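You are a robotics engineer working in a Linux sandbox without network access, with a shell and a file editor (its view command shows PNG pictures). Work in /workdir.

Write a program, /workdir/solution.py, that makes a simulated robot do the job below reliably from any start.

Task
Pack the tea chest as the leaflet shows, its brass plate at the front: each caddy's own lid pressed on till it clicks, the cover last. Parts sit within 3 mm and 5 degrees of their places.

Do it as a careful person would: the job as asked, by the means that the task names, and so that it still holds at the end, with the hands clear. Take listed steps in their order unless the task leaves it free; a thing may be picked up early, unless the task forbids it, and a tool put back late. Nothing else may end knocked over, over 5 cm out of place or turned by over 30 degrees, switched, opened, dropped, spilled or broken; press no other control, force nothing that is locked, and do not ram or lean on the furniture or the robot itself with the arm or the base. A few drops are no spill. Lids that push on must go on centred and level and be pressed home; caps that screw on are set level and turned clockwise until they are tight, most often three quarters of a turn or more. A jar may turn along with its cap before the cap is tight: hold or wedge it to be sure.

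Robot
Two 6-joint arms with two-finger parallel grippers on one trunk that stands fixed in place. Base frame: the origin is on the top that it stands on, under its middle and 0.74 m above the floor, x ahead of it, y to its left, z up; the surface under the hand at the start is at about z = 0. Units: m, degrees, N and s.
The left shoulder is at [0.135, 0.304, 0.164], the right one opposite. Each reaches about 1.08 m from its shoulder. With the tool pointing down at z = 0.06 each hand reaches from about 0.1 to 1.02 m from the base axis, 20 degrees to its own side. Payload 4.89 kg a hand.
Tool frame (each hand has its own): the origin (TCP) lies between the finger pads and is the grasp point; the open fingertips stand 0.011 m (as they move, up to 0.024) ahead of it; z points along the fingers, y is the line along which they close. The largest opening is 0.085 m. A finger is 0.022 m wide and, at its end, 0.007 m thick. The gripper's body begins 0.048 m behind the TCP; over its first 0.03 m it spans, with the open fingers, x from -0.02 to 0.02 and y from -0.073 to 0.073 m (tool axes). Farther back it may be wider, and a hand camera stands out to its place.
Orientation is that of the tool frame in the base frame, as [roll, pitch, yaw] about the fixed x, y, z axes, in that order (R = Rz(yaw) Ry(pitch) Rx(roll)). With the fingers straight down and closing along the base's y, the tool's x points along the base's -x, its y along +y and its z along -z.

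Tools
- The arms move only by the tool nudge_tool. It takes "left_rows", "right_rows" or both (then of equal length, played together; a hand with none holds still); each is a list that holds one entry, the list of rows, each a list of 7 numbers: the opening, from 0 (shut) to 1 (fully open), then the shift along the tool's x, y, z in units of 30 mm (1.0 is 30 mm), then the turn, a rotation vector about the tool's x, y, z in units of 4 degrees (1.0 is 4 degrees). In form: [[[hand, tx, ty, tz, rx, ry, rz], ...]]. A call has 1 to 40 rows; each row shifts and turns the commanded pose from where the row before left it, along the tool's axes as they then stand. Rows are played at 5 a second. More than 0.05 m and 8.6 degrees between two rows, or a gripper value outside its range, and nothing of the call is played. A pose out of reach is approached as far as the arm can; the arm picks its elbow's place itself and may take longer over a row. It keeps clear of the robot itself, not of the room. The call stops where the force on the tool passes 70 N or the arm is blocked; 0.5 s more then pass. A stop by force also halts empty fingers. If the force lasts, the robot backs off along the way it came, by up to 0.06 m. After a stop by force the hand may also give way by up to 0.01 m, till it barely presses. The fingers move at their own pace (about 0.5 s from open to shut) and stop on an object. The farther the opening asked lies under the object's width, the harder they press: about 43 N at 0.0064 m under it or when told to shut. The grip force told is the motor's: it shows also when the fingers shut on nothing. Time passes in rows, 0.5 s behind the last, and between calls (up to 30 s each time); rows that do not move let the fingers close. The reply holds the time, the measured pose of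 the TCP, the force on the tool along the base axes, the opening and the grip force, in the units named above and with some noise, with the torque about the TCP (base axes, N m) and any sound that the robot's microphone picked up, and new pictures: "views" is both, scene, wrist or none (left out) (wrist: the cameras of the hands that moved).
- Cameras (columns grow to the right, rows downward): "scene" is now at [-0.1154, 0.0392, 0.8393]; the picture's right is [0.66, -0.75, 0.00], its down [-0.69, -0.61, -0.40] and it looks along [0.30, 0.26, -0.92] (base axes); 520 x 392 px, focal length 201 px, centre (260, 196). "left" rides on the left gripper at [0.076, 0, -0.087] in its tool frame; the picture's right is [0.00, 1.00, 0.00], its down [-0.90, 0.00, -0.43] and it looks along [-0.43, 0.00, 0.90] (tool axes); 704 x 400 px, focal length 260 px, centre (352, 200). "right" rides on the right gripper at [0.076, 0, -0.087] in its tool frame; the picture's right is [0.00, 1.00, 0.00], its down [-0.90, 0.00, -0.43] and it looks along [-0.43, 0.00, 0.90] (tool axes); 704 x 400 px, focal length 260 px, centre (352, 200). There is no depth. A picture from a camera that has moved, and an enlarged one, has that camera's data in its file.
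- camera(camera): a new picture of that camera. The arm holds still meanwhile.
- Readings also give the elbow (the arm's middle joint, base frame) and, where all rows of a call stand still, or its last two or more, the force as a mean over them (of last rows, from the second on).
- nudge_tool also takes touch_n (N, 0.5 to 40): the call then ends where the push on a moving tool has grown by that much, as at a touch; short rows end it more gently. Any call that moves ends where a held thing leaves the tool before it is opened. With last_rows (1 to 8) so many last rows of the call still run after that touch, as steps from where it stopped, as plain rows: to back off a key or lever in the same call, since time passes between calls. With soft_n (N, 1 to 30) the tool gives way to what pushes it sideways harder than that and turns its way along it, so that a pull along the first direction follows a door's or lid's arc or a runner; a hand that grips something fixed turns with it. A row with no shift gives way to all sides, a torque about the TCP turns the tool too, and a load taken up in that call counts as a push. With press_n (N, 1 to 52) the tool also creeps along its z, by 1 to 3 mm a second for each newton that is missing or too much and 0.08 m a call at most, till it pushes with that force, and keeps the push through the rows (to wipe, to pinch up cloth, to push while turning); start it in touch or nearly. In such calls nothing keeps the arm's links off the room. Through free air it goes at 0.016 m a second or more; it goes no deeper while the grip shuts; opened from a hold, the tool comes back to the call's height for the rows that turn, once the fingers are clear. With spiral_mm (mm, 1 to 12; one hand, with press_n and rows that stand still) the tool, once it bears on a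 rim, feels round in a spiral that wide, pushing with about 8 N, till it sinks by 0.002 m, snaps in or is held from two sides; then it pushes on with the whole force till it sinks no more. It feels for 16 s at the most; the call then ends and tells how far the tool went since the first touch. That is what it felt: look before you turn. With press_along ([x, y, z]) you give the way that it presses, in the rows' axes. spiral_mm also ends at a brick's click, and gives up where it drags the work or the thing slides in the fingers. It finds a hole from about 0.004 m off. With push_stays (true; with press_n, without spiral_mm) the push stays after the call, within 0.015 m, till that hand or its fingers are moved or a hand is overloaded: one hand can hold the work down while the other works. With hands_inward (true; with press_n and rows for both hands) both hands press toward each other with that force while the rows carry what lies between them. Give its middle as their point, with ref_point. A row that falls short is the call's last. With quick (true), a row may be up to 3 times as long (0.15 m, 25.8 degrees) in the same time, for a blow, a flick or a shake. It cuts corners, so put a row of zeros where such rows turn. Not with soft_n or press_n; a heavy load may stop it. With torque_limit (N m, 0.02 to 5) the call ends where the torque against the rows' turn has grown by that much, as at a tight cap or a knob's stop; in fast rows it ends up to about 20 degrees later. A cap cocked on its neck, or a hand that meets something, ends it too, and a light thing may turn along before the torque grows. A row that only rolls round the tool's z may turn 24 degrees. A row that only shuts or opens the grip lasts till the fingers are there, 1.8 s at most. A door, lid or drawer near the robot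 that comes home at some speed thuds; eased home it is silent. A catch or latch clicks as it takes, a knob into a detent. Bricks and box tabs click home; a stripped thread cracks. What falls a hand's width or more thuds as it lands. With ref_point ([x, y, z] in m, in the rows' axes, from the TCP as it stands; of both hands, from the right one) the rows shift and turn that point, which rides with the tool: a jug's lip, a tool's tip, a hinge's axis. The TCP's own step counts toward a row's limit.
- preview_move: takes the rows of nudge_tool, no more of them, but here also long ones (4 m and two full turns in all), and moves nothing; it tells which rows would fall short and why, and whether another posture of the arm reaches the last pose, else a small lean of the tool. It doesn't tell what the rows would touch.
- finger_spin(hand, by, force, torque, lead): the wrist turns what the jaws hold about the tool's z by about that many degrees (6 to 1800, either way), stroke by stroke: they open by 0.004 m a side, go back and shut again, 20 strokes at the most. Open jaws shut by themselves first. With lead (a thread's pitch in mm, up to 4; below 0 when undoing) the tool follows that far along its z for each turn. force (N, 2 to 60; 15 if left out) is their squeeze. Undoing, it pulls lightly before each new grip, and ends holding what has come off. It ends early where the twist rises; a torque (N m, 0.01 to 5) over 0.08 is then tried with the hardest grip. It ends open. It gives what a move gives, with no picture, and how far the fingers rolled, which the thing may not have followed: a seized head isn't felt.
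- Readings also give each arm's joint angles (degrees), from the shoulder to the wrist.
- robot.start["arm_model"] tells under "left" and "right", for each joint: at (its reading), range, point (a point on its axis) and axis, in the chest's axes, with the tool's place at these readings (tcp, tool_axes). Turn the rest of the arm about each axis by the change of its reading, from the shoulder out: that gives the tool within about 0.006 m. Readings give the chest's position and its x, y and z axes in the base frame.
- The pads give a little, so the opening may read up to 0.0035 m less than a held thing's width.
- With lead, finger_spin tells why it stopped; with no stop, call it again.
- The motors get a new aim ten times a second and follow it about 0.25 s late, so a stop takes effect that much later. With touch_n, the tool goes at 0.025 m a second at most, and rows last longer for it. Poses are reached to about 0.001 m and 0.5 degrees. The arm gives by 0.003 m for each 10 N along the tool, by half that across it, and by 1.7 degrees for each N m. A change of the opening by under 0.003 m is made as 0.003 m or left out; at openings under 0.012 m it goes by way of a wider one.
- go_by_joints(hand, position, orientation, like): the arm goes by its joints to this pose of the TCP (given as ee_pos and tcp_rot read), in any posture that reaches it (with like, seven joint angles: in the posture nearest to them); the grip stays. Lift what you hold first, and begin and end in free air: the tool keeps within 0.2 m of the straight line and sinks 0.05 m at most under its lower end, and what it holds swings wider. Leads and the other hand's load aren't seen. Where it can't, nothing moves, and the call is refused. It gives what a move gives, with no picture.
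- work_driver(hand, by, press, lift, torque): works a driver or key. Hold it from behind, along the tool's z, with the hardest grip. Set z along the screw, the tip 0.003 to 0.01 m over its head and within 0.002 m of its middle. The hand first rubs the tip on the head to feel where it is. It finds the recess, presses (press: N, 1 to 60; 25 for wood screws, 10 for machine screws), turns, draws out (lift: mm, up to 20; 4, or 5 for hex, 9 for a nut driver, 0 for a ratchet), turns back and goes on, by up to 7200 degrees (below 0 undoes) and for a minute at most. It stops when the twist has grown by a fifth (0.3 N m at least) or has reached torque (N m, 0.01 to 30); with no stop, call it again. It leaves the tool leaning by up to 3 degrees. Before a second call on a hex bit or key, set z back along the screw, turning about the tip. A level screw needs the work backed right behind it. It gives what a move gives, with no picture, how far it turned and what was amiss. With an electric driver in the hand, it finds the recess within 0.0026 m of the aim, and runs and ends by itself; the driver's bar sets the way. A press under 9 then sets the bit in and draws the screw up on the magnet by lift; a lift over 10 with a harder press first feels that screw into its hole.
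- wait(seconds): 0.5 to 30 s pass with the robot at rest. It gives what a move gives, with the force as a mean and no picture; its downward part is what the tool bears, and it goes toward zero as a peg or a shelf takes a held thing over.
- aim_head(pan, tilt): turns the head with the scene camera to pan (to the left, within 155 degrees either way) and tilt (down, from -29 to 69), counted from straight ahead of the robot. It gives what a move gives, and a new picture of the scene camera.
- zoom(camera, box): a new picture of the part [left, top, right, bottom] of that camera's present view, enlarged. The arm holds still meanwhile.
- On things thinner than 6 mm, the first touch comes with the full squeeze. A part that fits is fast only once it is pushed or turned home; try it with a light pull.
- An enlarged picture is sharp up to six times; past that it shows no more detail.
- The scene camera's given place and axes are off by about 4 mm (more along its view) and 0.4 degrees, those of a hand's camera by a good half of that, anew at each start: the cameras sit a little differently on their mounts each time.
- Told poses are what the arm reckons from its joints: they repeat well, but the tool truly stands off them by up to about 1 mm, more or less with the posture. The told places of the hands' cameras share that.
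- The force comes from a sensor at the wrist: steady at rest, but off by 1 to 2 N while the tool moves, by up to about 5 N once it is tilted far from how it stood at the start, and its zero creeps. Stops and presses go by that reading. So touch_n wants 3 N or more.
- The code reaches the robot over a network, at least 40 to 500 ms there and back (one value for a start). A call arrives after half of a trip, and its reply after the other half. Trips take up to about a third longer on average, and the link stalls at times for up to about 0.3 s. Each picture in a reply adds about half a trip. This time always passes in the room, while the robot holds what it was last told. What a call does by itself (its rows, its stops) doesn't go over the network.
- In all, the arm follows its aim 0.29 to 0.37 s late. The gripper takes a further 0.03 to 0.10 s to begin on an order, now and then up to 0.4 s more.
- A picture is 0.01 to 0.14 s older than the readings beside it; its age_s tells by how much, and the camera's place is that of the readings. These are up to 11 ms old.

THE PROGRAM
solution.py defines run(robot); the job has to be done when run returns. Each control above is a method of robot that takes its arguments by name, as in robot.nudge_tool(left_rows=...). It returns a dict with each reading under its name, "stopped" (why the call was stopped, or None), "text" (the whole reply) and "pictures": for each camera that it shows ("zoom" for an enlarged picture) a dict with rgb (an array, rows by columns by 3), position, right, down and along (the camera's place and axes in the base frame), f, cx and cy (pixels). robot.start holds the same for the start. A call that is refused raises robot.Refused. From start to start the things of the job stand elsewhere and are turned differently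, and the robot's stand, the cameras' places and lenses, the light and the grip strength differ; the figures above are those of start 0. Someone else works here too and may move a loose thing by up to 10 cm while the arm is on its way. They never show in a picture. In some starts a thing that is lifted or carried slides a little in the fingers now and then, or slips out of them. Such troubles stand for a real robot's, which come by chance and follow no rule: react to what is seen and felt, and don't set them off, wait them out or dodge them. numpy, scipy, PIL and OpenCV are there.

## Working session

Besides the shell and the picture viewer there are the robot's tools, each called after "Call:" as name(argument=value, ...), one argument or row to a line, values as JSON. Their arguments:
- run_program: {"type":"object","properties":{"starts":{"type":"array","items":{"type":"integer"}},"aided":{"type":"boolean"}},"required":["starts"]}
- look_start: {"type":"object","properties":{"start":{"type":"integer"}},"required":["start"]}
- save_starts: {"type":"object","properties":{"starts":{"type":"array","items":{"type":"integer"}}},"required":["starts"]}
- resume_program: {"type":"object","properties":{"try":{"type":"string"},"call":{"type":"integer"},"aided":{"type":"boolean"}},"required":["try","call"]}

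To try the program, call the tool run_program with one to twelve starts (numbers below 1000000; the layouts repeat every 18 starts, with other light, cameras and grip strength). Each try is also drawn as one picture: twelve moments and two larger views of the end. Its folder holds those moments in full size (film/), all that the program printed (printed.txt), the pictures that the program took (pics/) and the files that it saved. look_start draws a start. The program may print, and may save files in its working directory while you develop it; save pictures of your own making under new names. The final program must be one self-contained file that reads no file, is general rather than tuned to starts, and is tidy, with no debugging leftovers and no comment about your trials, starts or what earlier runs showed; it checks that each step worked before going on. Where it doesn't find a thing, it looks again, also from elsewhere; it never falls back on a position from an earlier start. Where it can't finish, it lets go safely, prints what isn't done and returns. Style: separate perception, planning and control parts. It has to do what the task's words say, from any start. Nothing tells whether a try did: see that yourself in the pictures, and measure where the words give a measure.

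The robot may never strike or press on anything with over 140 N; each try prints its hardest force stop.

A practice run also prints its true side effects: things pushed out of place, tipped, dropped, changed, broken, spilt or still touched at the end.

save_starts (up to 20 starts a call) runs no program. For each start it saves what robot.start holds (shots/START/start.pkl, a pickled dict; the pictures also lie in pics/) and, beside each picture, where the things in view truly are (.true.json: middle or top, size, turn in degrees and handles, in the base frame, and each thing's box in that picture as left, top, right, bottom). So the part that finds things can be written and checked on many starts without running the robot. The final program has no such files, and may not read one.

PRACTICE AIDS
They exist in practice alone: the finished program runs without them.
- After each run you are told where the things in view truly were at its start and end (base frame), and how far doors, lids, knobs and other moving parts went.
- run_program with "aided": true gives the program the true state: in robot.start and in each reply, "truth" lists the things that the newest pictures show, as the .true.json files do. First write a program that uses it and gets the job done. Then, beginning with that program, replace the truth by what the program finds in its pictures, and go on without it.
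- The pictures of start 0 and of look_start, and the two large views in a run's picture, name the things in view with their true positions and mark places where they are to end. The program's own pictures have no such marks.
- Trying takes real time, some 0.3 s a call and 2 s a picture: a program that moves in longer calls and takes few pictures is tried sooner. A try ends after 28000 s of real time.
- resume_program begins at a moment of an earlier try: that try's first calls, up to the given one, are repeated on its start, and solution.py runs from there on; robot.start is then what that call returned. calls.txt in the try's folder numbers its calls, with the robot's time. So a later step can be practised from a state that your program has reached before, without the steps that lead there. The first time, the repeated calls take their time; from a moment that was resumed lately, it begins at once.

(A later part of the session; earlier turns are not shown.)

```bash
cd /workdir && cat src/50_planning.py | cut -c1-200
```

```text
# ---------------------------------------------------------------- planning: what the leaflet shows

@dataclass(frozen=True, eq=False)
class Part:
    """One step of the leaflet: a thing and its seat in the chest's axes."""
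    name: str
    kind: Kind
    seat: np.ndarray


FLOOR = 0.008
CELLS = {"green": (0.029, 0.058), "red": (0.029, 0.0), "yellow": (0.029, -0.058),
         "blue": (-0.029, 0.058), "white": (-0.029, 0.0), "black": (-0.029, -0.058)}
LEAFLET = [
    Part("long divider", LONG, upright(0, 0, FLOOR)),
    Part("first short divider", SHORT, upright(0, 0.029, FLOOR, 90)),
    Part("second short divider", SHORT, upright(0, -0.029, FLOOR, 90)),
    *[Part(f"{colour} caddy", CADDY, upright(*cell, FLOOR)) for colour, cell in CELLS.items()],
    *[Part(f"{colour} lid", LID, upright(*cell, FLOOR + 0.05)) for colour, cell in CELLS.items()],
    Part("cover", COVER, upright(0, 0, 0.034)),
]


def same_looking_turns(kind):
    """The turns about its own z after which a thing looks as before."""
    return {CADDY: (0,), LID: range(0, 360, 45)}.get(kind, (0, 180))


# ---------------------------------------------------------------- planning: reach and routes

HAND_CAMERA = pose((0.076, 0, -0.087), turn("y", -25.3) @ turn("z", 90))      # in the tool's axes
LEAFLETS_BEHIND_CHEST = 0.21


class Reach:
    """Where one arm stands, and which ways and poses suit it."""
    SIDESTEP = 0.127        # the wrist passes the foot's axis at this distance
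    WRIST_BEHIND_TCP = 0.242
    RING = 0.29             # routes keep this far from the foot's axis
    STATIONS = ((35, 0.33, 0.36), (90, 0.4, 0.26), (140, 0.5, 0.36))    # to park at: bearing, distance, height

    def __init__(self, side):
        self.sign = 1 if side == "left" else -1
        self.foot = np.array([0.06, 0.42 * self.sign])
        self.backdrop = np.inf      # the x at which the leaflets stand, leaning back to the wall

    def distance(self, point):
        return norm(point[:2] - self.foot)

    def wrist(self, tool):
        return tool[:3, 3] - self.WRIST_BEHIND_TCP * tool[:3, 2]

    def heading(self, tool):
        x, y = self.wrist(tool)[:2] - self.foot
        return np.degrees(np.arctan2(y, x) + self.sign * np.arcsin(min(1, self.SIDESTEP / np.hypot(x, y))))

    def shoulder(self, tool):
        return Thing(SHOULDER, upright(*self.foot, 0, self.heading(tool) - 90 * self.sign))

    def unwound_yaw(self, tool):
        """The hand's yaw, counted so that the wrist passes no stop between two such values."""
        return self.heading(tool) + wrap(yaw_of(tool) - self.heading(tool))

    def strain(self, tool):
        """How awkward a pose is: 0 if it is easy, infinite if it is plainly out of reach."""
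        stretch = self.distance(self.wrist(tool))
        wrist_turn = abs(self.unwound_yaw(tool) - self.heading(tool))
        if not 0.195 < stretch < 0.93 or wrist_turn > 168 or not self.keeps_off_the_room(tool):
            return np.inf
        return 30 * max(0.26 - stretch, stretch - 0.84, 0) + max(wrist_turn - 140, 0) / 30

    def keeps_off_the_room(self, tool):
        """Whether the wrist's joints stay above what may stand on the table, and clear of the backdrop."""
        wrist, heading = self.wrist(tool), np.radians(self.heading(tool))
        outward = unit(np.cross(tool[:3, 2], (-np.sin(heading), np.cos(heading), 0)))
        camera = apply(tool, HAND_CAMERA[:3, 3])
        return wrist[2] - 0.1 * max(outward[2], 0) > 0.13 and all(
            x + girth < self.backdrop + min(0.7 * z, 0.21) for (x, _, z), girth in ((wrist, 0.07), (camera, 0.03)))

    def parked(self, station):
        bearing, distance, height = self.STATIONS[station - 1]
        angle = self.sign * bearing
        return hand_pose((*self.foot, height) + turn("z", angle)[:, 0] * distance, angle)

    def station_clear_of(self, points):
        """The nearest station at which this arm leaves the other one room to work at these points."""
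        if all(self.distance(point) > 0.38 for point in points):
            return 1
        joint = apply(self.shoulder(self.parked(2)).pose, (0.14, 0, 0))
        return 2 if all(norm((point - joint)[:2]) > 0.22 for point in points) else 3

    def route(self, start, goal, height):
        """Legs of poses from start to goal, at that height or above and round the arm's own foot."""
        up, down = [at_height(end, max(end[2, 3], height)) for end in (start, goal)]
        out, back = [pose(self.off_foot(end[:3, 3]), end[:3, :3]) for end in (up, down)]
        return [line(start, up), line(up, out), self.sweep(out, back), line(back, down), line(down, goal)]

    def off_foot(self, points):
        spokes = points[..., :2] - self.foot
        lengths = np.maximum(norm(spokes, axis=-1, keepdims=True), self.RING)
        return np.concatenate([self.foot + unit(spokes) * lengths, points[..., 2:]], axis=-1)

    def sweep(self, start, goal):
        track = self.off_foot(np.linspace(start[:3, 3], goal[:3, 3], 400))
        run = np.r_[0, np.cumsum(norm(np.diff(track, axis=0), axis=1) + 1e-9)]
        first, last = self.unwound_yaw(start), self.unwound_yaw(goal)
        lean = turn("z", -first) @ start[:3, :3]
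        change = rotation_vector(lean.T @ turn("z", -last) @ goal[:3, :3])
        return [pose([np.interp(share * run[-1], run, column) for column in track.T],
                     turn("z", first + share * (last - first)) @ lean
                     @ Rotation.from_rotvec(share * change).as_matrix())
                for share in shares(run[-1], abs(last - first) + np.degrees(norm(change)))]


def shares(length, degrees):
    """How much of a move is done after each of its rows."""
    count = int(np.ceil(max(length / 0.044, degrees / 8) - 1e-4))
    return np.arange(1, count + 1) / max(count, 1)


def line(start, goal):
    shift, change = goal[:3, 3] - start[:3, 3], rotation_vector(start[:3, :3].T @ goal[:3, :3])
    return [pose(start[:3, 3] + share * shift, start[:3, :3] @ Rotation.from_rotvec(share * change).as_matrix())
            for share in shares(norm(shift), np.degrees(norm(change)))]


def awkwardness(tool):
    """A hand is best held upright with its camera toward the robot, away from unknown things."""
    return tilt_of(tool @ pose(axes=FINGERS_DOWN)) / 12 + (wrap(yaw_of(tool)) / 100) ** 2


# ---------------------------------------------------------------- planning: where to look from

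FOCAL_LENGTH = 260
TRAVEL_HEIGHT = 0.15
SURVEY_SPOTS = [(0.2, 0.2), (0.34, 0.2), (0.2, -0.2), (0.34, -0.2), (0.2, 0.62), (0.34, 0.62),
                (0.34, 0.42), (0.28, 0.0), (0.34, -0.45), (0.42, 0.2), (0.42, -0.2), (0.34, 0.85)]
MAIN_SPOTS = 6
CLOSE, WIDE = (0, -0.01, 0.24), (0, -0.045, 0.34)       # where the point looked at lies, in the camera's axes


def viewpoints(reach, point, yaw, framing):
    """Tool poses from which the hand's camera sees a point, those nearest to this yaw first."""
    def cost(tool):
        return reach.strain(tool) + awkwardness(upright(0, 0, 0, -yaw) @ tool)

    tools = [hand_pose(point, yaw + aside, lean) @ pose(-apply(HAND_CAMERA, framing))
             for aside in range(-180, 180, 30) for lean in (0, -15, 15)]
    return sorted((tool for tool in tools if np.isfinite(cost(tool)) and tool[2, 3] > 0.125), key=cost)


def search_stations(lost, chest):
    """Guesses at a lost thing and the sides to look from: where it was last, and then ever farther off."""
    spots = [upright(x, chest.place[1] + y) for x in (0.15, 0.41) for y in np.arange(-0.66, 0.5, 0.22)]
    spots = [(lost.at(spot), 0) for spot in sorted(spots, key=lambda spot: apart(spot, lost.pose))]
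    return iter([(lost, 0), *spots[:2], (lost, 90), *spots[2:], (lost, -90)])


def edge_on(tool, thing):
    """Whether the hand's camera would see next to nothing of a divider's face."""
    return thing.kind in DIVIDERS and abs((inv(thing.pose) @ tool @ HAND_CAMERA)[0, 3]) < 0.035


# ---------------------------------------------------------------- planning: grips

@dataclass(frozen=True, eq=False)
class Grip:
    """The tool's pose in a thing's axes, the width that the fingers close on, and their opening before."""
    tool: np.ndarray
    width: float
    opening: float
    cost: float
    grounded: bool = False      # the fingertips have to go down to what the thing lies on
    righting: np.ndarray = field(default_factory=pose)      # how the closing fingers move the thing

    @property
    def release_opening(self):
        return self.width + 0.007

    def pick(self, thing):
        return thing.pose @ self.righting @ self.tool

    def suits(self, thing):
        """Whether it comes from above. One that rights a thing is only for what leans on a long edge."""
        if np.trace(self.righting) > 3.99:
            return points_down(self.pick(thing))
        face, edge = np.abs(thing.pose[2, :2])
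        return edge < 0.25 and points_down(self.pick(thing), min(face - 0.25, 0.5))


def points_down(tool, most_slope=0.77):
    """Whether the fingers point downward, and close along a line that is level enough."""
    return tool[2, 2] < -0.45 and abs(tool[2, 1]) < most_slope


def grips_at(tip_height, width, spins, leans, offsets=(0.0,), cost=0.0):
    """Grips whose fingertips reach down to a height on the thing, at offsets along its own y.

    Fingers that lean far take hold with their lower corners.
    """
    def tool(spin, lean, offset):
        corner = 0.008 * (abs(lean) > 25)
        height = tip_height + (0.011 - corner) * np.sin(np.radians(abs(lean)))
        return hand_pose((0, offset, height), spin, lean) @ pose((corner * np.sign(lean), 0, -fingertip_reach(width)))

    return [Grip(tool(spin, lean, offset), width, width + spare, cost + 15 * abs(offset) + (spare < 0.01))
            for spin, lean, offset, spare in product(spins, leans, offsets, (0.016, 0.005))]


def as_it_lies(kind, attitudes, grips):
    """These grips from above, on a thing in each of these attitudes."""
    return [replace(grip, tool=inv(lying) @ grip.tool, righting=inv(lying) @ grip.righting @ lying)
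            for lying in (stood(kind, axes) for axes in attitudes) for grip in grips]


ALL_ROUND, CROSSWISE = range(0, 360, 15), (-90, 90)
SLIGHT, STEEP = (0, -10, 10, -20, 20), (0, -15, 15, -30, 30, -45, 45, -60, 60)
UPRIGHT, UPSIDE_DOWN = [np.eye(3)], [turn("x", 180)]
ON_END, ON_SIDE = [turn("x", 90), turn("x", -90)], [turn("y", 90), turn("y", -90)]

# For a thing that stands and goes to its seat.
GRIPS = {
    LONG: grips_at(0.017, 0.004, CROSSWISE, SLIGHT, (0, -0.048, 0.048)),
    SHORT: [grip for tip, cost in ((0.017, 0), (0.03, 4), (0.036, 6))
            for grip in grips_at(tip, 0.004, CROSSWISE, SLIGHT, (-0.022, 0.022, -0.034, 0.034), cost)],
    CADDY: (grips_at(0.0455, 0.048, ALL_ROUND, SLIGHT) + grips_at(0.0522, 0.043, ALL_ROUND, SLIGHT, cost=1)
            + grips_at(0.028, 0.048, ALL_ROUND, STEEP[:-2], cost=1)),
    LID: grips_at(0.003, 0.048, ALL_ROUND, SLIGHT),
    COVER: grips_at(0.057, 0.022, ALL_ROUND, (0,)),
}


@lru_cache
def spare_grips(kind):
    """For a thing that has to be stood up, or taken out of a corner."""
    if kind is COVER:
        return grips_at(0.057, 0.022, ALL_ROUND, STEEP[:5])
    if kind in ROUND:
        tips = (0.003,) if kind is LID else (0.018, 0.032, 0.0455)
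        return as_it_lies(kind, UPRIGHT + UPSIDE_DOWN,
                          [grip for tip in tips for grip in grips_at(tip, 0.048, ALL_ROUND, STEEP)])
    end = kind.points[:, 1].max() - 0.008
    offsets = (-0.012, 0.012, -0.042, 0.042)
    by_faces = [grip for tip, cost in ((0.017, 0), (0.03, 1.5))
                for grip in grips_at(tip, 0.004, CROSSWISE, STEEP, (*offsets, -end, end), cost)]
    by_faces += [replace(grip, opening=0.088 * np.sin(np.radians(angle)) + 0.011, righting=pose(axes=turn("y", way * angle)))
                 for angle, tip in ((25, 0.028), (40, 0.021)) for way in (-1, 1)
                 for grip in grips_at(tip, 0.004, CROSSWISE, STEEP[:5], offsets, angle / 6)[::2]]
    by_edges = grips_at(-0.008, 0.044, CROSSWISE, STEEP, offsets, 1)
    by_edges += [replace(grip, grounded=True) for grip in grips_at(0.0015, 0.044, CROSSWISE, STEEP, offsets, 2)]
    return as_it_lies(kind, UPRIGHT + UPSIDE_DOWN, by_faces) + as_it_lies(kind, ON_SIDE, by_edges)


def centred_between_fingers(in_hand, grip):
    """A thing's pose in the tool's axes once the closing fingers have lined it up."""
    lined_up = inv(grip.tool)
    lined_up[[0, 2], 3] = in_hand[[0, 2], 3]
    return lined_up


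def backed_off(tool, distance):
    return tool @ pose((0, 0, -distance))


# ---------------------------------------------------------------- planning: carries

CARRY_CLEARANCE = 0.085     # of a carried thing's foot above the table
LEAST_ROOM = 0.001


@dataclass(frozen=True, eq=False)
class Carry:
    """A way to move a thing from where it is to a goal pose."""
    thing: Thing
    grip: Grip
    goal: np.ndarray

    @property
    def pick(self):
        return self.grip.pick(self.thing)

    @property
    def drop(self):
        return self.goal @ self.grip.tool

    @cached_property
    def height(self):
        """The height of the TCP on the way."""
        load = apply(inv(self.grip.tool), self.thing.kind.points)
        hang = max(-(load @ tool[2, :3]).min() for tool in (self.pick, self.drop))
        return max(CARRY_CLEARANCE + hang, self.pick[2, 3] + 0.03)

    def route(self, reach):
        return reach.route(self.pick, self.drop, self.height)


def room_for_hand(tool, opening, obstacles):
    hand = hand_at(tool, opening)
    return room(hand, obstacles) if hand.points[:, 2].min() > 0 else 0


def can_be_gripped(thing, obstacles):
    return any(room_for_hand(grip.pick(thing), grip.opening, obstacles) > LEAST_ROOM
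               for grip in GRIPS[thing.kind] + spare_grips(thing.kind) if grip.suits(thing))


def carries(reach, thing, goals, grips, obstacles, shunned=()):
    """The ways for an arm to take a thing to one of the goals without touching others, best first.

    Picks like the shunned ones, which have failed before, come last.
    """
    costs = {}

    def pose_cost(tool, opening):
        key = (np.round(tool, 4) + 0.0).tobytes(), opening
        if key not in costs:
            costs[key] = reach.strain(tool) + awkwardness(tool)
            if np.isfinite(costs[key]):
                spare = room_for_hand(tool, opening, [*obstacles, reach.shoulder(tool)])
                costs[key] += max(0.008 - spare, 0) / 0.002 if spare > LEAST_ROOM else np.inf
        return costs[key]

    def picking_cost(grip):
        pick = grip.pick(thing)
        failures = sum(norm(pick - before) < 0.3 and apart(pick, before) < 0.01 for before in shunned)
        return grip.cost + pose_cost(pick, grip.opening) + 4 * abs(pick[2, 1]) + 10 * failures

    def load_is_clear(carry):
        return room(hand_at(carry.pick, carry.grip.opening), [thing]) > 0 and all(
            room(thing.at(tool @ inv(carry.grip.tool)), [reach.shoulder(tool)]) > 0.008
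            for leg in carry.route(reach) for tool in leg[::-2])

    picks = {grip: picking_cost(grip) for grip in grips if grip.suits(thing)}
    options = {Carry(thing, grip, goal): cost + pose_cost(goal @ grip.tool, grip.release_opening)
               for grip, cost in picks.items() if np.isfinite(cost)
               for goal in goals if points_down(goal @ grip.tool, most_slope=0.05)}
    return filter(load_is_clear, sorted((c for c in options if np.isfinite(options[c])), key=options.get))


def pressing_poses(reach, point, yaw):
    """Tool poses with the lowest edge of the shut fingertips on a point, those nearest to this yaw first."""
    def cost(tool):
        return reach.strain(tool) + awkwardness(upright(0, 0, 0, -yaw) @ tool)

    tools = [hand_pose(point, yaw + aside, lean) @ pose((0.011 * np.sign(lean), 0, -fingertip_reach(0)))
             for aside in range(-180, 180, 30) for lean in SLIGHT]
    return sorted((tool for tool in tools if np.isfinite(cost(tool))), key=cost)


# ---------------------------------------------------------------- planning: stops on the way to the seat

def seats_in_rack(divider, attitudes, rack, others):
    """The seats in the rack's axes at which a divider can stand in a free slot, in these attitudes."""
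    along = (0, -0.02, 0.02) if attitudes is ON_END else (0,)
    seats = [upright(x, y, 0.004, yaw) @ stood(divider.kind, axes)
             for x, y, yaw, axes in product(RACK_SLOTS, along, (0, 180), attitudes)]
    return [seat for seat in seats if room(divider.at(rack.pose @ seat), others) > 0.004]


def seats_on_table(thing, attitudes):
    """The poses round the origin in which a thing may be put down in these attitudes."""
    if thing.kind is COVER:
        return [upright(0, 0, 0, yaw) for yaw in (0, 180)]
    if attitudes is UPRIGHT:
        return [upright(0, 0, 0, yaw) for yaw in ((0, -30, 30) if thing.kind is CADDY and thing.stands else ALL_ROUND)]
    return [upright(0, 0, 0, yaw) @ stood(thing.kind, axes @ turn("z", spin)) for yaw in ALL_ROUND[::3]
            for axes in attitudes for spin in (ALL_ROUND[:12] if thing.kind in ROUND else (0,))]


def box_round(points, margin=0.0):
    """A kind that is a plain box round these points, down to the table."""
    low, high = points.min(axis=0) - margin, points.max(axis=0) + margin
    return Kind("box", [Block(*zip(low * (1, 1, 0) / MM, high / MM))])


def working_space(thing):
    """The room that a hand may need round a thing."""
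    return Thing(box_round(thing.points, 0.02 if thing.stands else 0.07), pose())


def free_patches(thing, seats, chest, reaches, obstacles):
    """Patches of table for a thing at these seats, clear of the obstacles and in good reach; the best first."""
    def cost(place):
        distances = [reach.distance(place[:3, 3]) for reach in reaches]
        return sum(5 * max(0.3 - d, d - 0.8, 0) for d in distances) + apart(place, thing.pose)

    box = box_round(np.vstack([thing.at(seat).points for seat in seats]), 0.008 if thing.kind is COVER else 0.025)
    xs = np.arange(0.16, chest.place[0] + LEAFLETS_BEHIND_CHEST - 0.015 - box.points[:, 0].max(), 0.01)
    places = sorted((upright(x, chest.place[1] + y) for x in xs for y in np.arange(-0.5, 0.42, 0.02)), key=cost)
    return (patch for patch in (Thing(box, place) for place in places)
            if room(patch, obstacles) > 0.005 and all(room(obstacle, [patch]) > 0.005 for obstacle in obstacles))
```

```bash
cd /workdir && cat src/40_perception.py src/45_finding.py | cut -c1-200
```

```text
# ---------------------------------------------------------------- perception: pictures

class View:
    """One picture and the camera that took it."""

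    def __init__(self, picture, hand, mount_error):
        axes = np.column_stack([picture["right"], picture["down"], picture["along"]])
        self.told_pose = pose(picture["position"], Rotation.from_matrix(axes).as_matrix())
        self.pose = self.told_pose @ twist(mount_error)
        self.hand = hand
        self.f = picture["f"]
        self.centre = np.array([picture["cx"], picture["cy"]]) - 0.5
        self.size = np.array(picture["rgb"].shape[1::-1])
        self.image = cv2.GaussianBlur(picture["rgb"].astype(np.float32), (0, 0), 0.8)
        self.contrast = contrast_of(self.image)
        self.table_colour = np.median(self.image[::4, ::4], axis=(0, 1))

    @property
    def eye(self):
        return self.pose[:3, 3]

    def project(self, points, camera=None):
        seen = apply(inv(self.pose if camera is None else camera), points)
        return seen[..., :2] / np.maximum(seen[..., 2:], 1e-3) * self.f + self.centre

    def holds(self, pixels):
        return ((pixels > 2) & (pixels < self.size - 3)).all(axis=-1)

    def frames(self, points):
        return self.holds(self.project(points))

    def shows(self, points, things=()):
        """Which points lie in the picture with neither the hand nor these things before them."""
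        shown = self.frames(points)
        for thing in (self.hand, *things):
            into_own = inv(thing.pose)
            eye, own = apply(into_own, self.eye), apply(into_own, points)
            for solid in thing.kind.solids:
                shown &= ~solid.hides(eye, own)
        return shown

    def colours(self, points):
        return sample(self.image, self.project(points))


def sample(image, pixels):
    """The image at these pixels, which may be a list or a grid."""
    grid = pixels.reshape(-1, pixels.shape[-2], 2).astype(np.float32)
    values = cv2.remap(image, grid, None, cv2.INTER_LINEAR, borderMode=cv2.BORDER_REPLICATE)
    return values.reshape(*pixels.shape[:-1], -1)


def distance_from(marked):
    """How many pixels each pixel lies from the nearest marked one."""
    return cv2.distanceTransform(np.uint8(~marked), cv2.DIST_L2, 3).clip(0, 99)


def contrast_of(image):
    """Each colour's slope along the columns and along the rows, relative to its brightness."""
    brightness = cv2.GaussianBlur(image, (0, 0), 4) + 20
    return [cv2.Sobel(image, cv2.CV_32F, dx, 1 - dx, scale=1 / 8) / brightness for dx in (1, 0)]


# ---------------------------------------------------------------- perception: fitting outlines

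FAINT_EDGE = 0.012      # contrast per pixel of an edge that counts by half


class Outline:
    """A thing's visible outline, and the picture's edges within some reach across it."""

    def __init__(self, view, thing, others, reach):
        self.view = view
        points, directions, inward, shade = thing.kind.outline(apply(inv(thing.pose), view.eye))
        shown = view.shows(apply(thing.pose, points), others)
        self.points, shade = points[shown], shade[shown]
        if not shown.any():
            return

        def image_step(steps):
            return view.project(apply(thing.pose, self.points + MM * steps[shown])) - self.pixels

        self.pixels = view.project(apply(thing.pose, self.points))
        along = unit(image_step(directions))
        self.normals = along[:, ::-1] * (1, -1)
        self.normals *= np.where((self.normals * image_step(inward)).sum(axis=1) < 0, -1, 1)[:, None]
        self.pixel_size = norm(apply(thing.pose, self.points) - view.eye, axis=1) / view.f
        self.half = int(np.clip(reach / self.pixel_size.min() + 2, 3, 60))

        spots = self.pixels[:, None] + np.arange(-self.half, self.half + 1)[:, None] * self.normals[:, None]
        slopes = np.mean([[sample(slope, spots + aside * along[:, None]) for slope in view.contrast]
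                          for aside in (-1.5, 0, 1.5)], axis=0)
        across, lengthwise = [np.einsum("inkc,ni->nkc", slopes, way) for way in (self.normals, along)]
        self.strength = np.where(shade[:, None] == 0, norm(across, axis=-1) / np.sqrt(3),
                                 shade[:, None] * across.mean(axis=-1))
        clean = np.maximum(self.strength - 1.5 * norm(lengthwise, axis=-1) / np.sqrt(3), 0)
        crest = self.strength >= maximum_filter1d(self.strength, 3, axis=1)
        self.edges = crest * clean ** 2 / (clean ** 2 + FAINT_EDGE ** 2)
        self.edges[:, [0, -1]] = 0

    def offsets(self, thing_pose, camera=None):
        """How far each point moves across the outline, in pixels, with the thing at another pose."""
        moved = self.view.project(apply(thing_pose, self.points), camera)
        return ((moved - self.pixels) * self.normals).sum(axis=1)

    def nearest_edges(self):
        """For each point the offset of its likeliest edge, and how much that edge counts."""
        steps = np.arange(-self.half, self.half + 1)
        liking = self.edges * np.sqrt(np.abs(self.strength)) * np.exp(-(steps / self.half) ** 2)
        rows, best = np.arange(len(self.points)), np.clip(liking.argmax(axis=1), 1, 2 * self.half - 1)
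        before, peak, after = [self.strength[rows, best + k] for k in (-1, 0, 1)]
        between = np.clip((after - before) / (2 * np.maximum(2 * peak - before - after, 1e-6)), -1, 1)
        return steps[best] + between, self.edges[rows, best]


def looseness(x=0, y=0, z=0, roll=0, pitch=0, yaw=0):
    """How far a pose may be off, in mm and degrees, along and about its own axes."""
    return np.r_[np.array([x, y, z]) * MM, np.radians([roll, pitch, yaw])]


def fit(views, thing, loose, others=(), pivot=None):
    """The thing moved so that its outline lies on the pictures' edges, or None if out of sight.

    It moves along and about the axes of the pivot (its own, if none is given).
    """
    pivot = thing.pose if pivot is None else pivot
    in_pivot, free = inv(pivot) @ thing.pose, np.flatnonzero(loose)

    def moved(amounts):
        return pivot @ twist(np.eye(6)[:, free] @ amounts * loose) @ in_pivot

    def outlines_at(amounts, reach):
        outlines = [Outline(view, thing.at(moved(amounts)), others, reach) for view in views]
        return [outline for outline in outlines if len(outline.points) >= 12]

    def offsets_at(amounts):
        return np.concatenate([outline.offsets(moved(amounts)) for outline in outlines])

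    extent = max(norm(apply(in_pivot, solid.corners()), axis=1).max() for solid in thing.kind.solids)
    outlines = outlines_at(np.zeros(len(free)), 2.5 * np.hypot(loose[:3].max(), extent * loose[3:].max()))
    if not outlines:
        return None
    amounts = best_overlay(outlines, np.column_stack([offsets_at(step / 10) * 10 for step in np.eye(len(free))]))
    for reach in (1.0 * MM, 0.5 * MM):
        outlines = outlines_at(amounts, reach)
        if not outlines:
            return None
        offsets, weights = np.hstack([outline.nearest_edges() for outline in outlines])
        amounts = least_squares(lambda a: np.r_[weights * (offsets_at(a) - offsets), 0.5 * a],
                                amounts, loss="cauchy", f_scale=0.7).x
    leeway = 0.8 + 0.4 * MM / np.concatenate([outline.pixel_size for outline in outlines])
    agreeing = weights * (np.abs(offsets_at(amounts) - offsets) < leeway)
    return replace(thing, pose=moved(amounts), support=float(agreeing.mean()))


def best_of(fitted):
    """The best supported of some fitted things, or None."""
    return max(filter(None, fitted), key=lambda thing: thing.support, default=None)


def fit_held(view, thing, tool):
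    """A held thing where it truly sits between the fingers, or None if it is not there.

    It is taken to have slid, or also swung, only if that explains the picture clearly better.
    """
    pads, spin = tool @ pose((0, 0, 0.012)), 1 if thing.kind is COVER else 0
    held, to_beat = None, 0.4
    for freedom in ((1.2, 0.8, 0, 0, 0), (2, 0.8, 2.5, 0, 0), (2, 0.8, 2.5, 0, 2.5), (4, 0.8, 4, 0, 7)):
        fitted = fit([view], thing, looseness(*freedom, spin), pivot=pads)
        if fitted and fitted.support > to_beat:
            held, to_beat = fitted, fitted.support + 0.12
    return held


def best_overlay(outlines, leverage):
    """The amounts of each free move that put most of the outlines on edges, by narrowing trials."""
    half = max(outline.half for outline in outlines)
    edges = np.vstack([np.pad(outline.edges, ((0, 0), (half - outline.half,) * 2)) for outline in outlines])
    chance = np.random.default_rng(0)
    rows, best = np.arange(len(edges)), np.zeros(leverage.shape[1])
    typical = np.median(norm(leverage, axis=1))
    for width in (1.0, 0.5, 0.25, 0.12):
        slack = 2 * round(0.15 * width * typical) + 3
        reward = uniform_filter1d(maximum_filter1d(edges, slack, axis=1), 3, axis=1)
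        trials = np.vstack([best, best + width * chance.standard_normal((250 * len(best), len(best)))])
        columns = np.clip(np.rint(trials @ leverage.T).astype(int) + half, 0, 2 * half)
        best = trials[np.argmax(reward[rows, columns].mean(axis=1) - 0.004 * (trials ** 2).sum(axis=1))]
    return best


def mount_error_from(views, chest, others):
    """How a hand's camera sits off its told place, from pictures of the chest with the hand turned."""
    loose = np.r_[looseness(2, 2, 2, 0.3, 0.3, 0.3), looseness(10, 10, 0.01, 0.01, 0.01, 3)]
    guesses = [chest.at(shifted(chest.pose, dz=dz * MM)) for dz in range(-6, 10, 3)]
    fitted = [best_of(fit([view], guess, looseness(4, 4, 1.5, yaw=1.5), others) for guess in guesses) for view in views]
    outlines = [Outline(view, found, others, 0.7 * MM) for view, found in zip(views, fitted)
                if found and found.support > 0.7]
    if len(outlines) < 2:
        return None
    edges = [outline.nearest_edges() for outline in outlines]

    def misses(amounts):
        error, shift = np.split(amounts * loose, 2)
        return np.concatenate([2 * amounts] + [
            weights * (outline.offsets(chest.pose @ twist(shift), outline.view.told_pose @ twist(error))
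                       - offsets) for outline, (offsets, weights) in zip(outlines, edges)])

    rough = least_squares(misses, np.zeros(12)).x
    error, shift = np.split(least_squares(misses, rough, loss="soft_l1", f_scale=0.7).x * loose, 2)
    return error, chest.at(chest.pose @ twist(shift))


# ---------------------------------------------------------------- perception: finding things

def rectangle(half_x, half_y, middle=0.0):
    """Points round a rectangle and its normals there, as complex numbers, from half sizes in mm."""
    xs, ys = np.arange(-half_x, half_x, 1.0), np.arange(-half_y, half_y, 1.0)
    points = np.r_[xs + 1j * half_y, xs - 1j * half_y, half_x + 1j * ys, -half_x + 1j * ys]
    return middle + points * MM, np.r_[np.full(2 * len(xs), 1j), np.ones(2 * len(ys))]


def circle(radius):
    normals = np.exp(2j * np.pi * np.arange(160) / 160)
    return normals * radius * MM, normals


# What each kind shows from above: the height of that figure, the figure, and a cell size for it.
TOP_FIGURES = {
    CHEST: (0.042, [rectangle(60, 89)], 2 * MM),
    COVER: (0.051, [rectangle(66, 95), rectangle(50, 79)], 2 * MM),
    FULL_RACK: (0.048, [rectangle(2, 55, x) for x in RACK_SLOTS], 1.5 * MM),
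    CADDY: (0.060, [circle(21)], 1.2 * MM),
    LID: (0.015, [circle(24)], 1.2 * MM),
}


def edge_directions(view, z, cell):
    """The picture laid flat at a height: its corner, and each cell's edge at twice its angle."""
    eye = view.eye
    corners = np.array(list(product(*zip((0, 0), view.size))))
    rays = np.column_stack([(corners - view.centre) / view.f, np.ones(4)]) @ view.pose[:3, :3].T
    spread = rays[:, :2] / np.maximum(-rays[:, 2:], 1e-3) * (eye[2] - z)
    low, high = [eye[:2] + np.clip(end, -0.45, 0.45) for end in (spread.min(axis=0), spread.max(axis=0))]
    xs, ys = np.meshgrid(*[np.arange(a, b, cell) for a, b in zip(low, high)], indexing="ij")
    points = np.stack([xs, ys, np.full_like(xs, z)], axis=-1)
    smooth = cv2.GaussianBlur(view.image, (0, 0), 0.5 * cell * view.f / (eye[2] - z))
    along_y, along_x = contrast_of(sample(smooth, view.project(points)))
    slope = along_x + 1j * along_y
    power = (np.abs(slope) ** 2).mean(axis=-1) + (1.5 * FAINT_EDGE) ** 2
    return low, (slope ** 2).mean(axis=-1) / power * view.frames(points)


def sightings(view, kind, most):
    """The likeliest rough poses of a kind's top figure in a picture."""
    z, figures, cell = TOP_FIGURES[kind]
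    points, normals = [np.concatenate(column) for column in zip(*figures)]
    low, directions = edge_directions(view, z, cell)
    shape = [cv2.getOptimalDFTSize(n + int(np.abs(points).max() / cell)) for n in directions.shape]
    spectrum = fft2(directions, shape)
    yaws = [0] if kind in ROUND else np.arange(-90, 90, 3)
    scores = []
    for yaw in yaws:
        spin, stencil = np.exp(1j * np.radians(yaw)), np.zeros(shape, np.complex64)
        cells = np.round(points * spin / cell)
        np.add.at(stencil, (cells.real.astype(int), cells.imag.astype(int)), (normals * spin) ** 2)
        match = ifft2(spectrum * fft2(stencil).conj()).real / len(points)
        scores.append(match[:directions.shape[0], :directions.shape[1]])
    score, which = np.max(scores, axis=0), np.argmax(scores, axis=0)
    peaks = np.argwhere((score == maximum_filter(score, int(0.03 / cell))) & (score > 0.3))
    peaks = sorted(peaks, key=lambda peak: -score[tuple(peak)])[:most]
    return [Thing(kind, upright(*(low + peak * cell), 0, yaws[which[tuple(peak)]])) for peak in peaks]


def find_all(view, kind, others=()):
    """Every thing of a kind that stands on the table in a picture, the best seen first."""
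    loose = looseness(2, 2, yaw=0 if kind in ROUND else 1.5)
    fitted = [fit([view], guess, loose, others) for guess in sightings(view, kind, 14 if kind in ROUND else 3)]
    return sorted((thing for thing in fitted if thing and looks_like(view, thing)),
                  key=lambda thing: -thing.support)


# ---------------------------------------------------------------- perception: looks

# A tint is redness, blueness and lightness, measured against the table's.
TINT_AXES = np.array([[1, -1, 0], [-0.5, -0.5, 1], [0.2, 0.2, 0.2]])
PAINTS = {"red": (0.95, -0.28, -0.22), "green": (-0.86, 0.06, -0.2), "blue": (-0.66, 1.23, -0.15),
          "yellow": (0.05, -1.07, 0.0), "white": (-0.11, 0.32, 0.0), "black": (-0.12, 0.4, -0.52)}
PALE_WOOD, DARK_WOOD = (0.04, -0.08, 0.0), (0.25, 0.1, -0.35)
SHEEN = np.array([-0.03, 0.1, -0.07])       # what any glossy paint fades to
WORST_MISFIT = 0.35
PAINTED_SPOTS = {LID: ring(0.012, 0.015, 24),
                 CADDY: np.vstack([ring(0.0229, 0.05, 96), ring(0.024, 0.047, 48)])}


def tint_of(view, colours):
    return np.log((colours + 10) / (view.table_colour + 10)) @ TINT_AXES.T


def tints(view, thing, points, others=()):
    """The tints at those of a thing's points that are in sight."""
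    points = apply(thing.pose, points)
    return tint_of(view, view.colours(points)[view.shows(points, [thing, *others])])


def tint(view, thing, points):
    seen = tints(view, thing, points)
    return np.median(seen, axis=0) if len(seen) else np.full(3, np.nan)


def grain(view, thing, z):
    """How speckled a round thing's top is: tea leaves are, paint is not."""
    rings = [apply(thing.pose, ring(radius * MM, z, 90)) for radius in (9, 11, 13, 15, 17)]
    grey = view.colours(np.array(rings)).mean(axis=-1)
    return np.abs(grey - np.roll(grey, 4, axis=1)).mean() / (grey.mean() + 10)


LEAST_SUPPORT = {CHEST: 0.55, FULL_RACK: 0.6, RACK: 0.55, LONG: 0.5, SHORT: 0.5, CADDY: 0.6, LID: 0.7, COVER: 0.68}


def looks_like(view, thing):
    """Whether a fitted outline also has the looks of its kind."""
    if thing.support < LEAST_SUPPORT[thing.kind]:
        return False
    if thing.kind is CADDY:
        return grain(view, thing, 0.058) > 0.06
    if thing.kind is LID:
        stands_out = norm(tint(view, thing, PAINTED_SPOTS[LID]) - tint(view, thing, ring(0.034, 0, 36)))
        return grain(view, thing, 0.015) < 0.05 and stands_out > 0.25
    if thing.kind is FULL_RACK:
        plate = [(x, y, 0.004) for x in (-0.053, -0.024, -0.016, 0.016, 0.024, 0.053)
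                 for y in np.linspace(-0.035, 0.035, 8)]
        _, blueness, lightness = tints(view, thing, plate).T
        return ((blueness > 0.2) & (lightness < -0.1)).sum() > 0.75 * len(blueness)
    return True


def covered_by(view, points):
    """The pixels within the hull of these points."""
    hull = cv2.convexHull(np.int32(view.project(points).clip(-5000, 5000)))
    return cv2.fillConvexPoly(np.zeros(view.size[::-1], np.uint8), hull, 1) > 0


def footprint(thing):
    return thing.points * (1, 1, 0)


def is_bare(view, patch, known):
    """Whether a picture shows nothing but table and known things on a patch."""
    if not view.shows(footprint(patch)).all():
        return False
    explained = np.any([covered_by(view, thing.points) for thing in known], axis=0)
    table = covered_by(view, footprint(patch)) & (distance_from(explained) > 16)
    return (norm(view.contrast, axis=0).mean(axis=-1)[table].max(initial=0) < 0.055
            and np.abs(tint_of(view, view.image[table])[:, :2]).max(initial=0) < 0.4)


def tint_misfits(seen, paints, faintest):
    """How badly paints explain tints, if they may have faded to some share of their strength."""
    seen, paints = np.minimum(seen, (np.inf, np.inf, 0)) - SHEEN, np.array(paints) - SHEEN
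    strengths = np.clip((paints * seen).sum(axis=-1) / (paints ** 2).sum(axis=-1), faintest, 1.1)
    return np.nan_to_num(norm(seen - strengths[..., None] * paints, axis=-1), nan=WORST_MISFIT)


def is_painted(view, colours, paint):
    return tint_misfits(tint_of(view, colours), paint, 0.4) < 0.15 + 0.2 * norm(paint)


def colour_misfits(view, thing):
    """How badly each paint explains a caddy's or a lid's tint. From afar a thin rim looks faded."""
    faintest = 0.2 if norm(view.eye - thing.place) / view.f > 0.6 * MM else 0.8
    return tint_misfits(tint(view, thing, PAINTED_SPOTS[thing.kind]), list(PAINTS.values()), faintest)


def paint_of(name):
    plain = {"rack": PAINTS["black"], "cover": DARK_WOOD}
    return PAINTS.get(name.split()[0], plain.get(name, PALE_WOOD))


def paint_misfit(name, thing):
    return thing.misfits[list(PAINTS).index(name.split()[0])] if thing.kind in ROUND else 0


def shows_plate(view, chest):
    """Whether the chest's front is, at some height, much yellower in its middle than beside it."""
    def blueness(start, z):
        ys = start + np.arange(0, 0.02, 0.002)
        return tint(view, chest, [(-0.0665, y, z) for y in (*ys, *-ys)])[1]

    return any(blueness(0.036, z) - blueness(0, z) > 0.2 for z in np.arange(0.004, 0.032, 0.002))


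# The centred lines of print on a label: their height, half their width in degrees, and how much
# each counts. The blank strips lie between and beside them.
PRINT_LINES = ((0.034, 29, 1.0), (0.026, 42, 0.4), (0.0195, 12, 1.0))
BLANK_STRIPS = (0.0375, 0.0305, 0.0222, 0.016)


def label_yaw(view, caddy, others):
    """The caddy's turn as its label tells it, or None if no print is in sight."""
    toward_eye = np.degrees(np.arctan2(*(view.eye - caddy.place)[1::-1]))
    angles = np.arange(-60, 61)

    def strip(z):
        spots = np.radians(toward_eye + angles)
        return caddy.place + np.column_stack([0.024 * np.cos(spots), 0.024 * np.sin(spots), z + 0 * spots])

    def lightness(z):
        return np.log(np.mean([view.colours(strip(z + dz * MM)) for dz in (-0.5, 0, 0.5)], axis=(0, 2)) + 5)

    blanks = [lightness(z) for z in BLANK_STRIPS]
    middles, score = np.arange(-100, 101), 0
    for (z, half_width, weight), above, below in zip(PRINT_LINES, blanks, blanks[1:]):
        ink = maximum_filter1d((above + below) / 2 - lightness(z), 5) / np.cos(np.radians(angles))
        evidence = (np.clip(ink / 0.08, 0, 1) - 0.5) * view.shows(strip(z), others)
        within = np.clip(half_width + 2 - np.abs(angles - middles[:, None]), -3, 3) / 6 + 0.5
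        score = score + weight * within @ (evidence * np.cos(np.radians(angles)))
    return toward_eye + 180 + middles[score.argmax()] if score.max() > 3 else None


# ---------------------------------------------------------------- perception: telling things apart

class Census:
    """Gathers sightings from picture after picture, and puts the wanted names to them."""
    KINDS = {"chest": CHEST, "rack": FULL_RACK, "cover": COVER, "caddy": CADDY, "lid": LID}

    def __init__(self, names, known):
        self.wanted = {name: self.KINDS[name.split()[-1]] for name in names}
        self.known = known
        self.groups = []

    def add(self, view):
        for kind in set(self.wanted.values()):
            for thing in find_all(view, kind, self.known):
                if any(other.kind is kind and apart(other.pose, thing.pose) < 0.015 for other in self.known):
                    continue
                thing.misfits = colour_misfits(view, thing) if kind in ROUND else np.zeros(len(PAINTS))
                same = [group for group in self.groups
                        if group[0].kind is kind and apart(group[0].pose, thing.pose) < 0.015]
                if not same:
                    self.groups.append([])
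                (same or self.groups)[-1].append(thing)

    def identify(self):
        """The best sighting for each name that has a fitting one."""
        def misfit(name, thing, group):
            if thing.kind is not self.wanted[name]:
                return WORST_MISFIT
            return min(paint_misfit(name, thing) - 0.02 * sum(seen.support for seen in group), WORST_MISFIT)

        names = list(self.wanted)
        things = [replace(max(group, key=lambda seen: seen.support),
                          misfits=np.mean([seen.misfits for seen in group], axis=0)) for group in self.groups]
        costs = np.array([[misfit(name, *pair) for pair in zip(things, self.groups)] for name in names])
        return {names[row]: things[column]
                for row, column in zip(*linear_sum_assignment(costs)) if costs[row, column] < WORST_MISFIT}


def renamed_by_paint(things):
    """The same names and things, paired so that the paints fit best on the whole."""
    names, candidates = list(things), list(things.values())
    _, order = linear_sum_assignment([[paint_misfit(name, thing) for thing in candidates] for name in names])
    return {name: candidates[index] for name, index in zip(names, order)}


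def dividers_in_rack(view, others):
    """The rack, its long divider, and the short ones from the nearer on; None if they are not all seen."""
    for full in find_all(view, FULL_RACK, others)[:1]:
        rack = Thing(RACK, full.pose)
        slots = [full.pose @ upright(x, 0, 0.004) for x in RACK_SLOTS]
        choices = []
        for long_slot in slots:
            in_order = sorted(slots, key=lambda slot: apart(slot, long_slot))
            guesses = [Thing(kind, slot) for kind, slot in zip((LONG, SHORT, SHORT), in_order)]
            choices.append([fit([view], guess, looseness(1, 3), [*others, rack, *(g for g in guesses if g is not guess)])
                            for guess in guesses])
        whole = [dividers for dividers in choices if all(dividers)]
        if whole:
            return rack, *max(whole, key=lambda dividers: sum(divider.support for divider in dividers))
    return None
```

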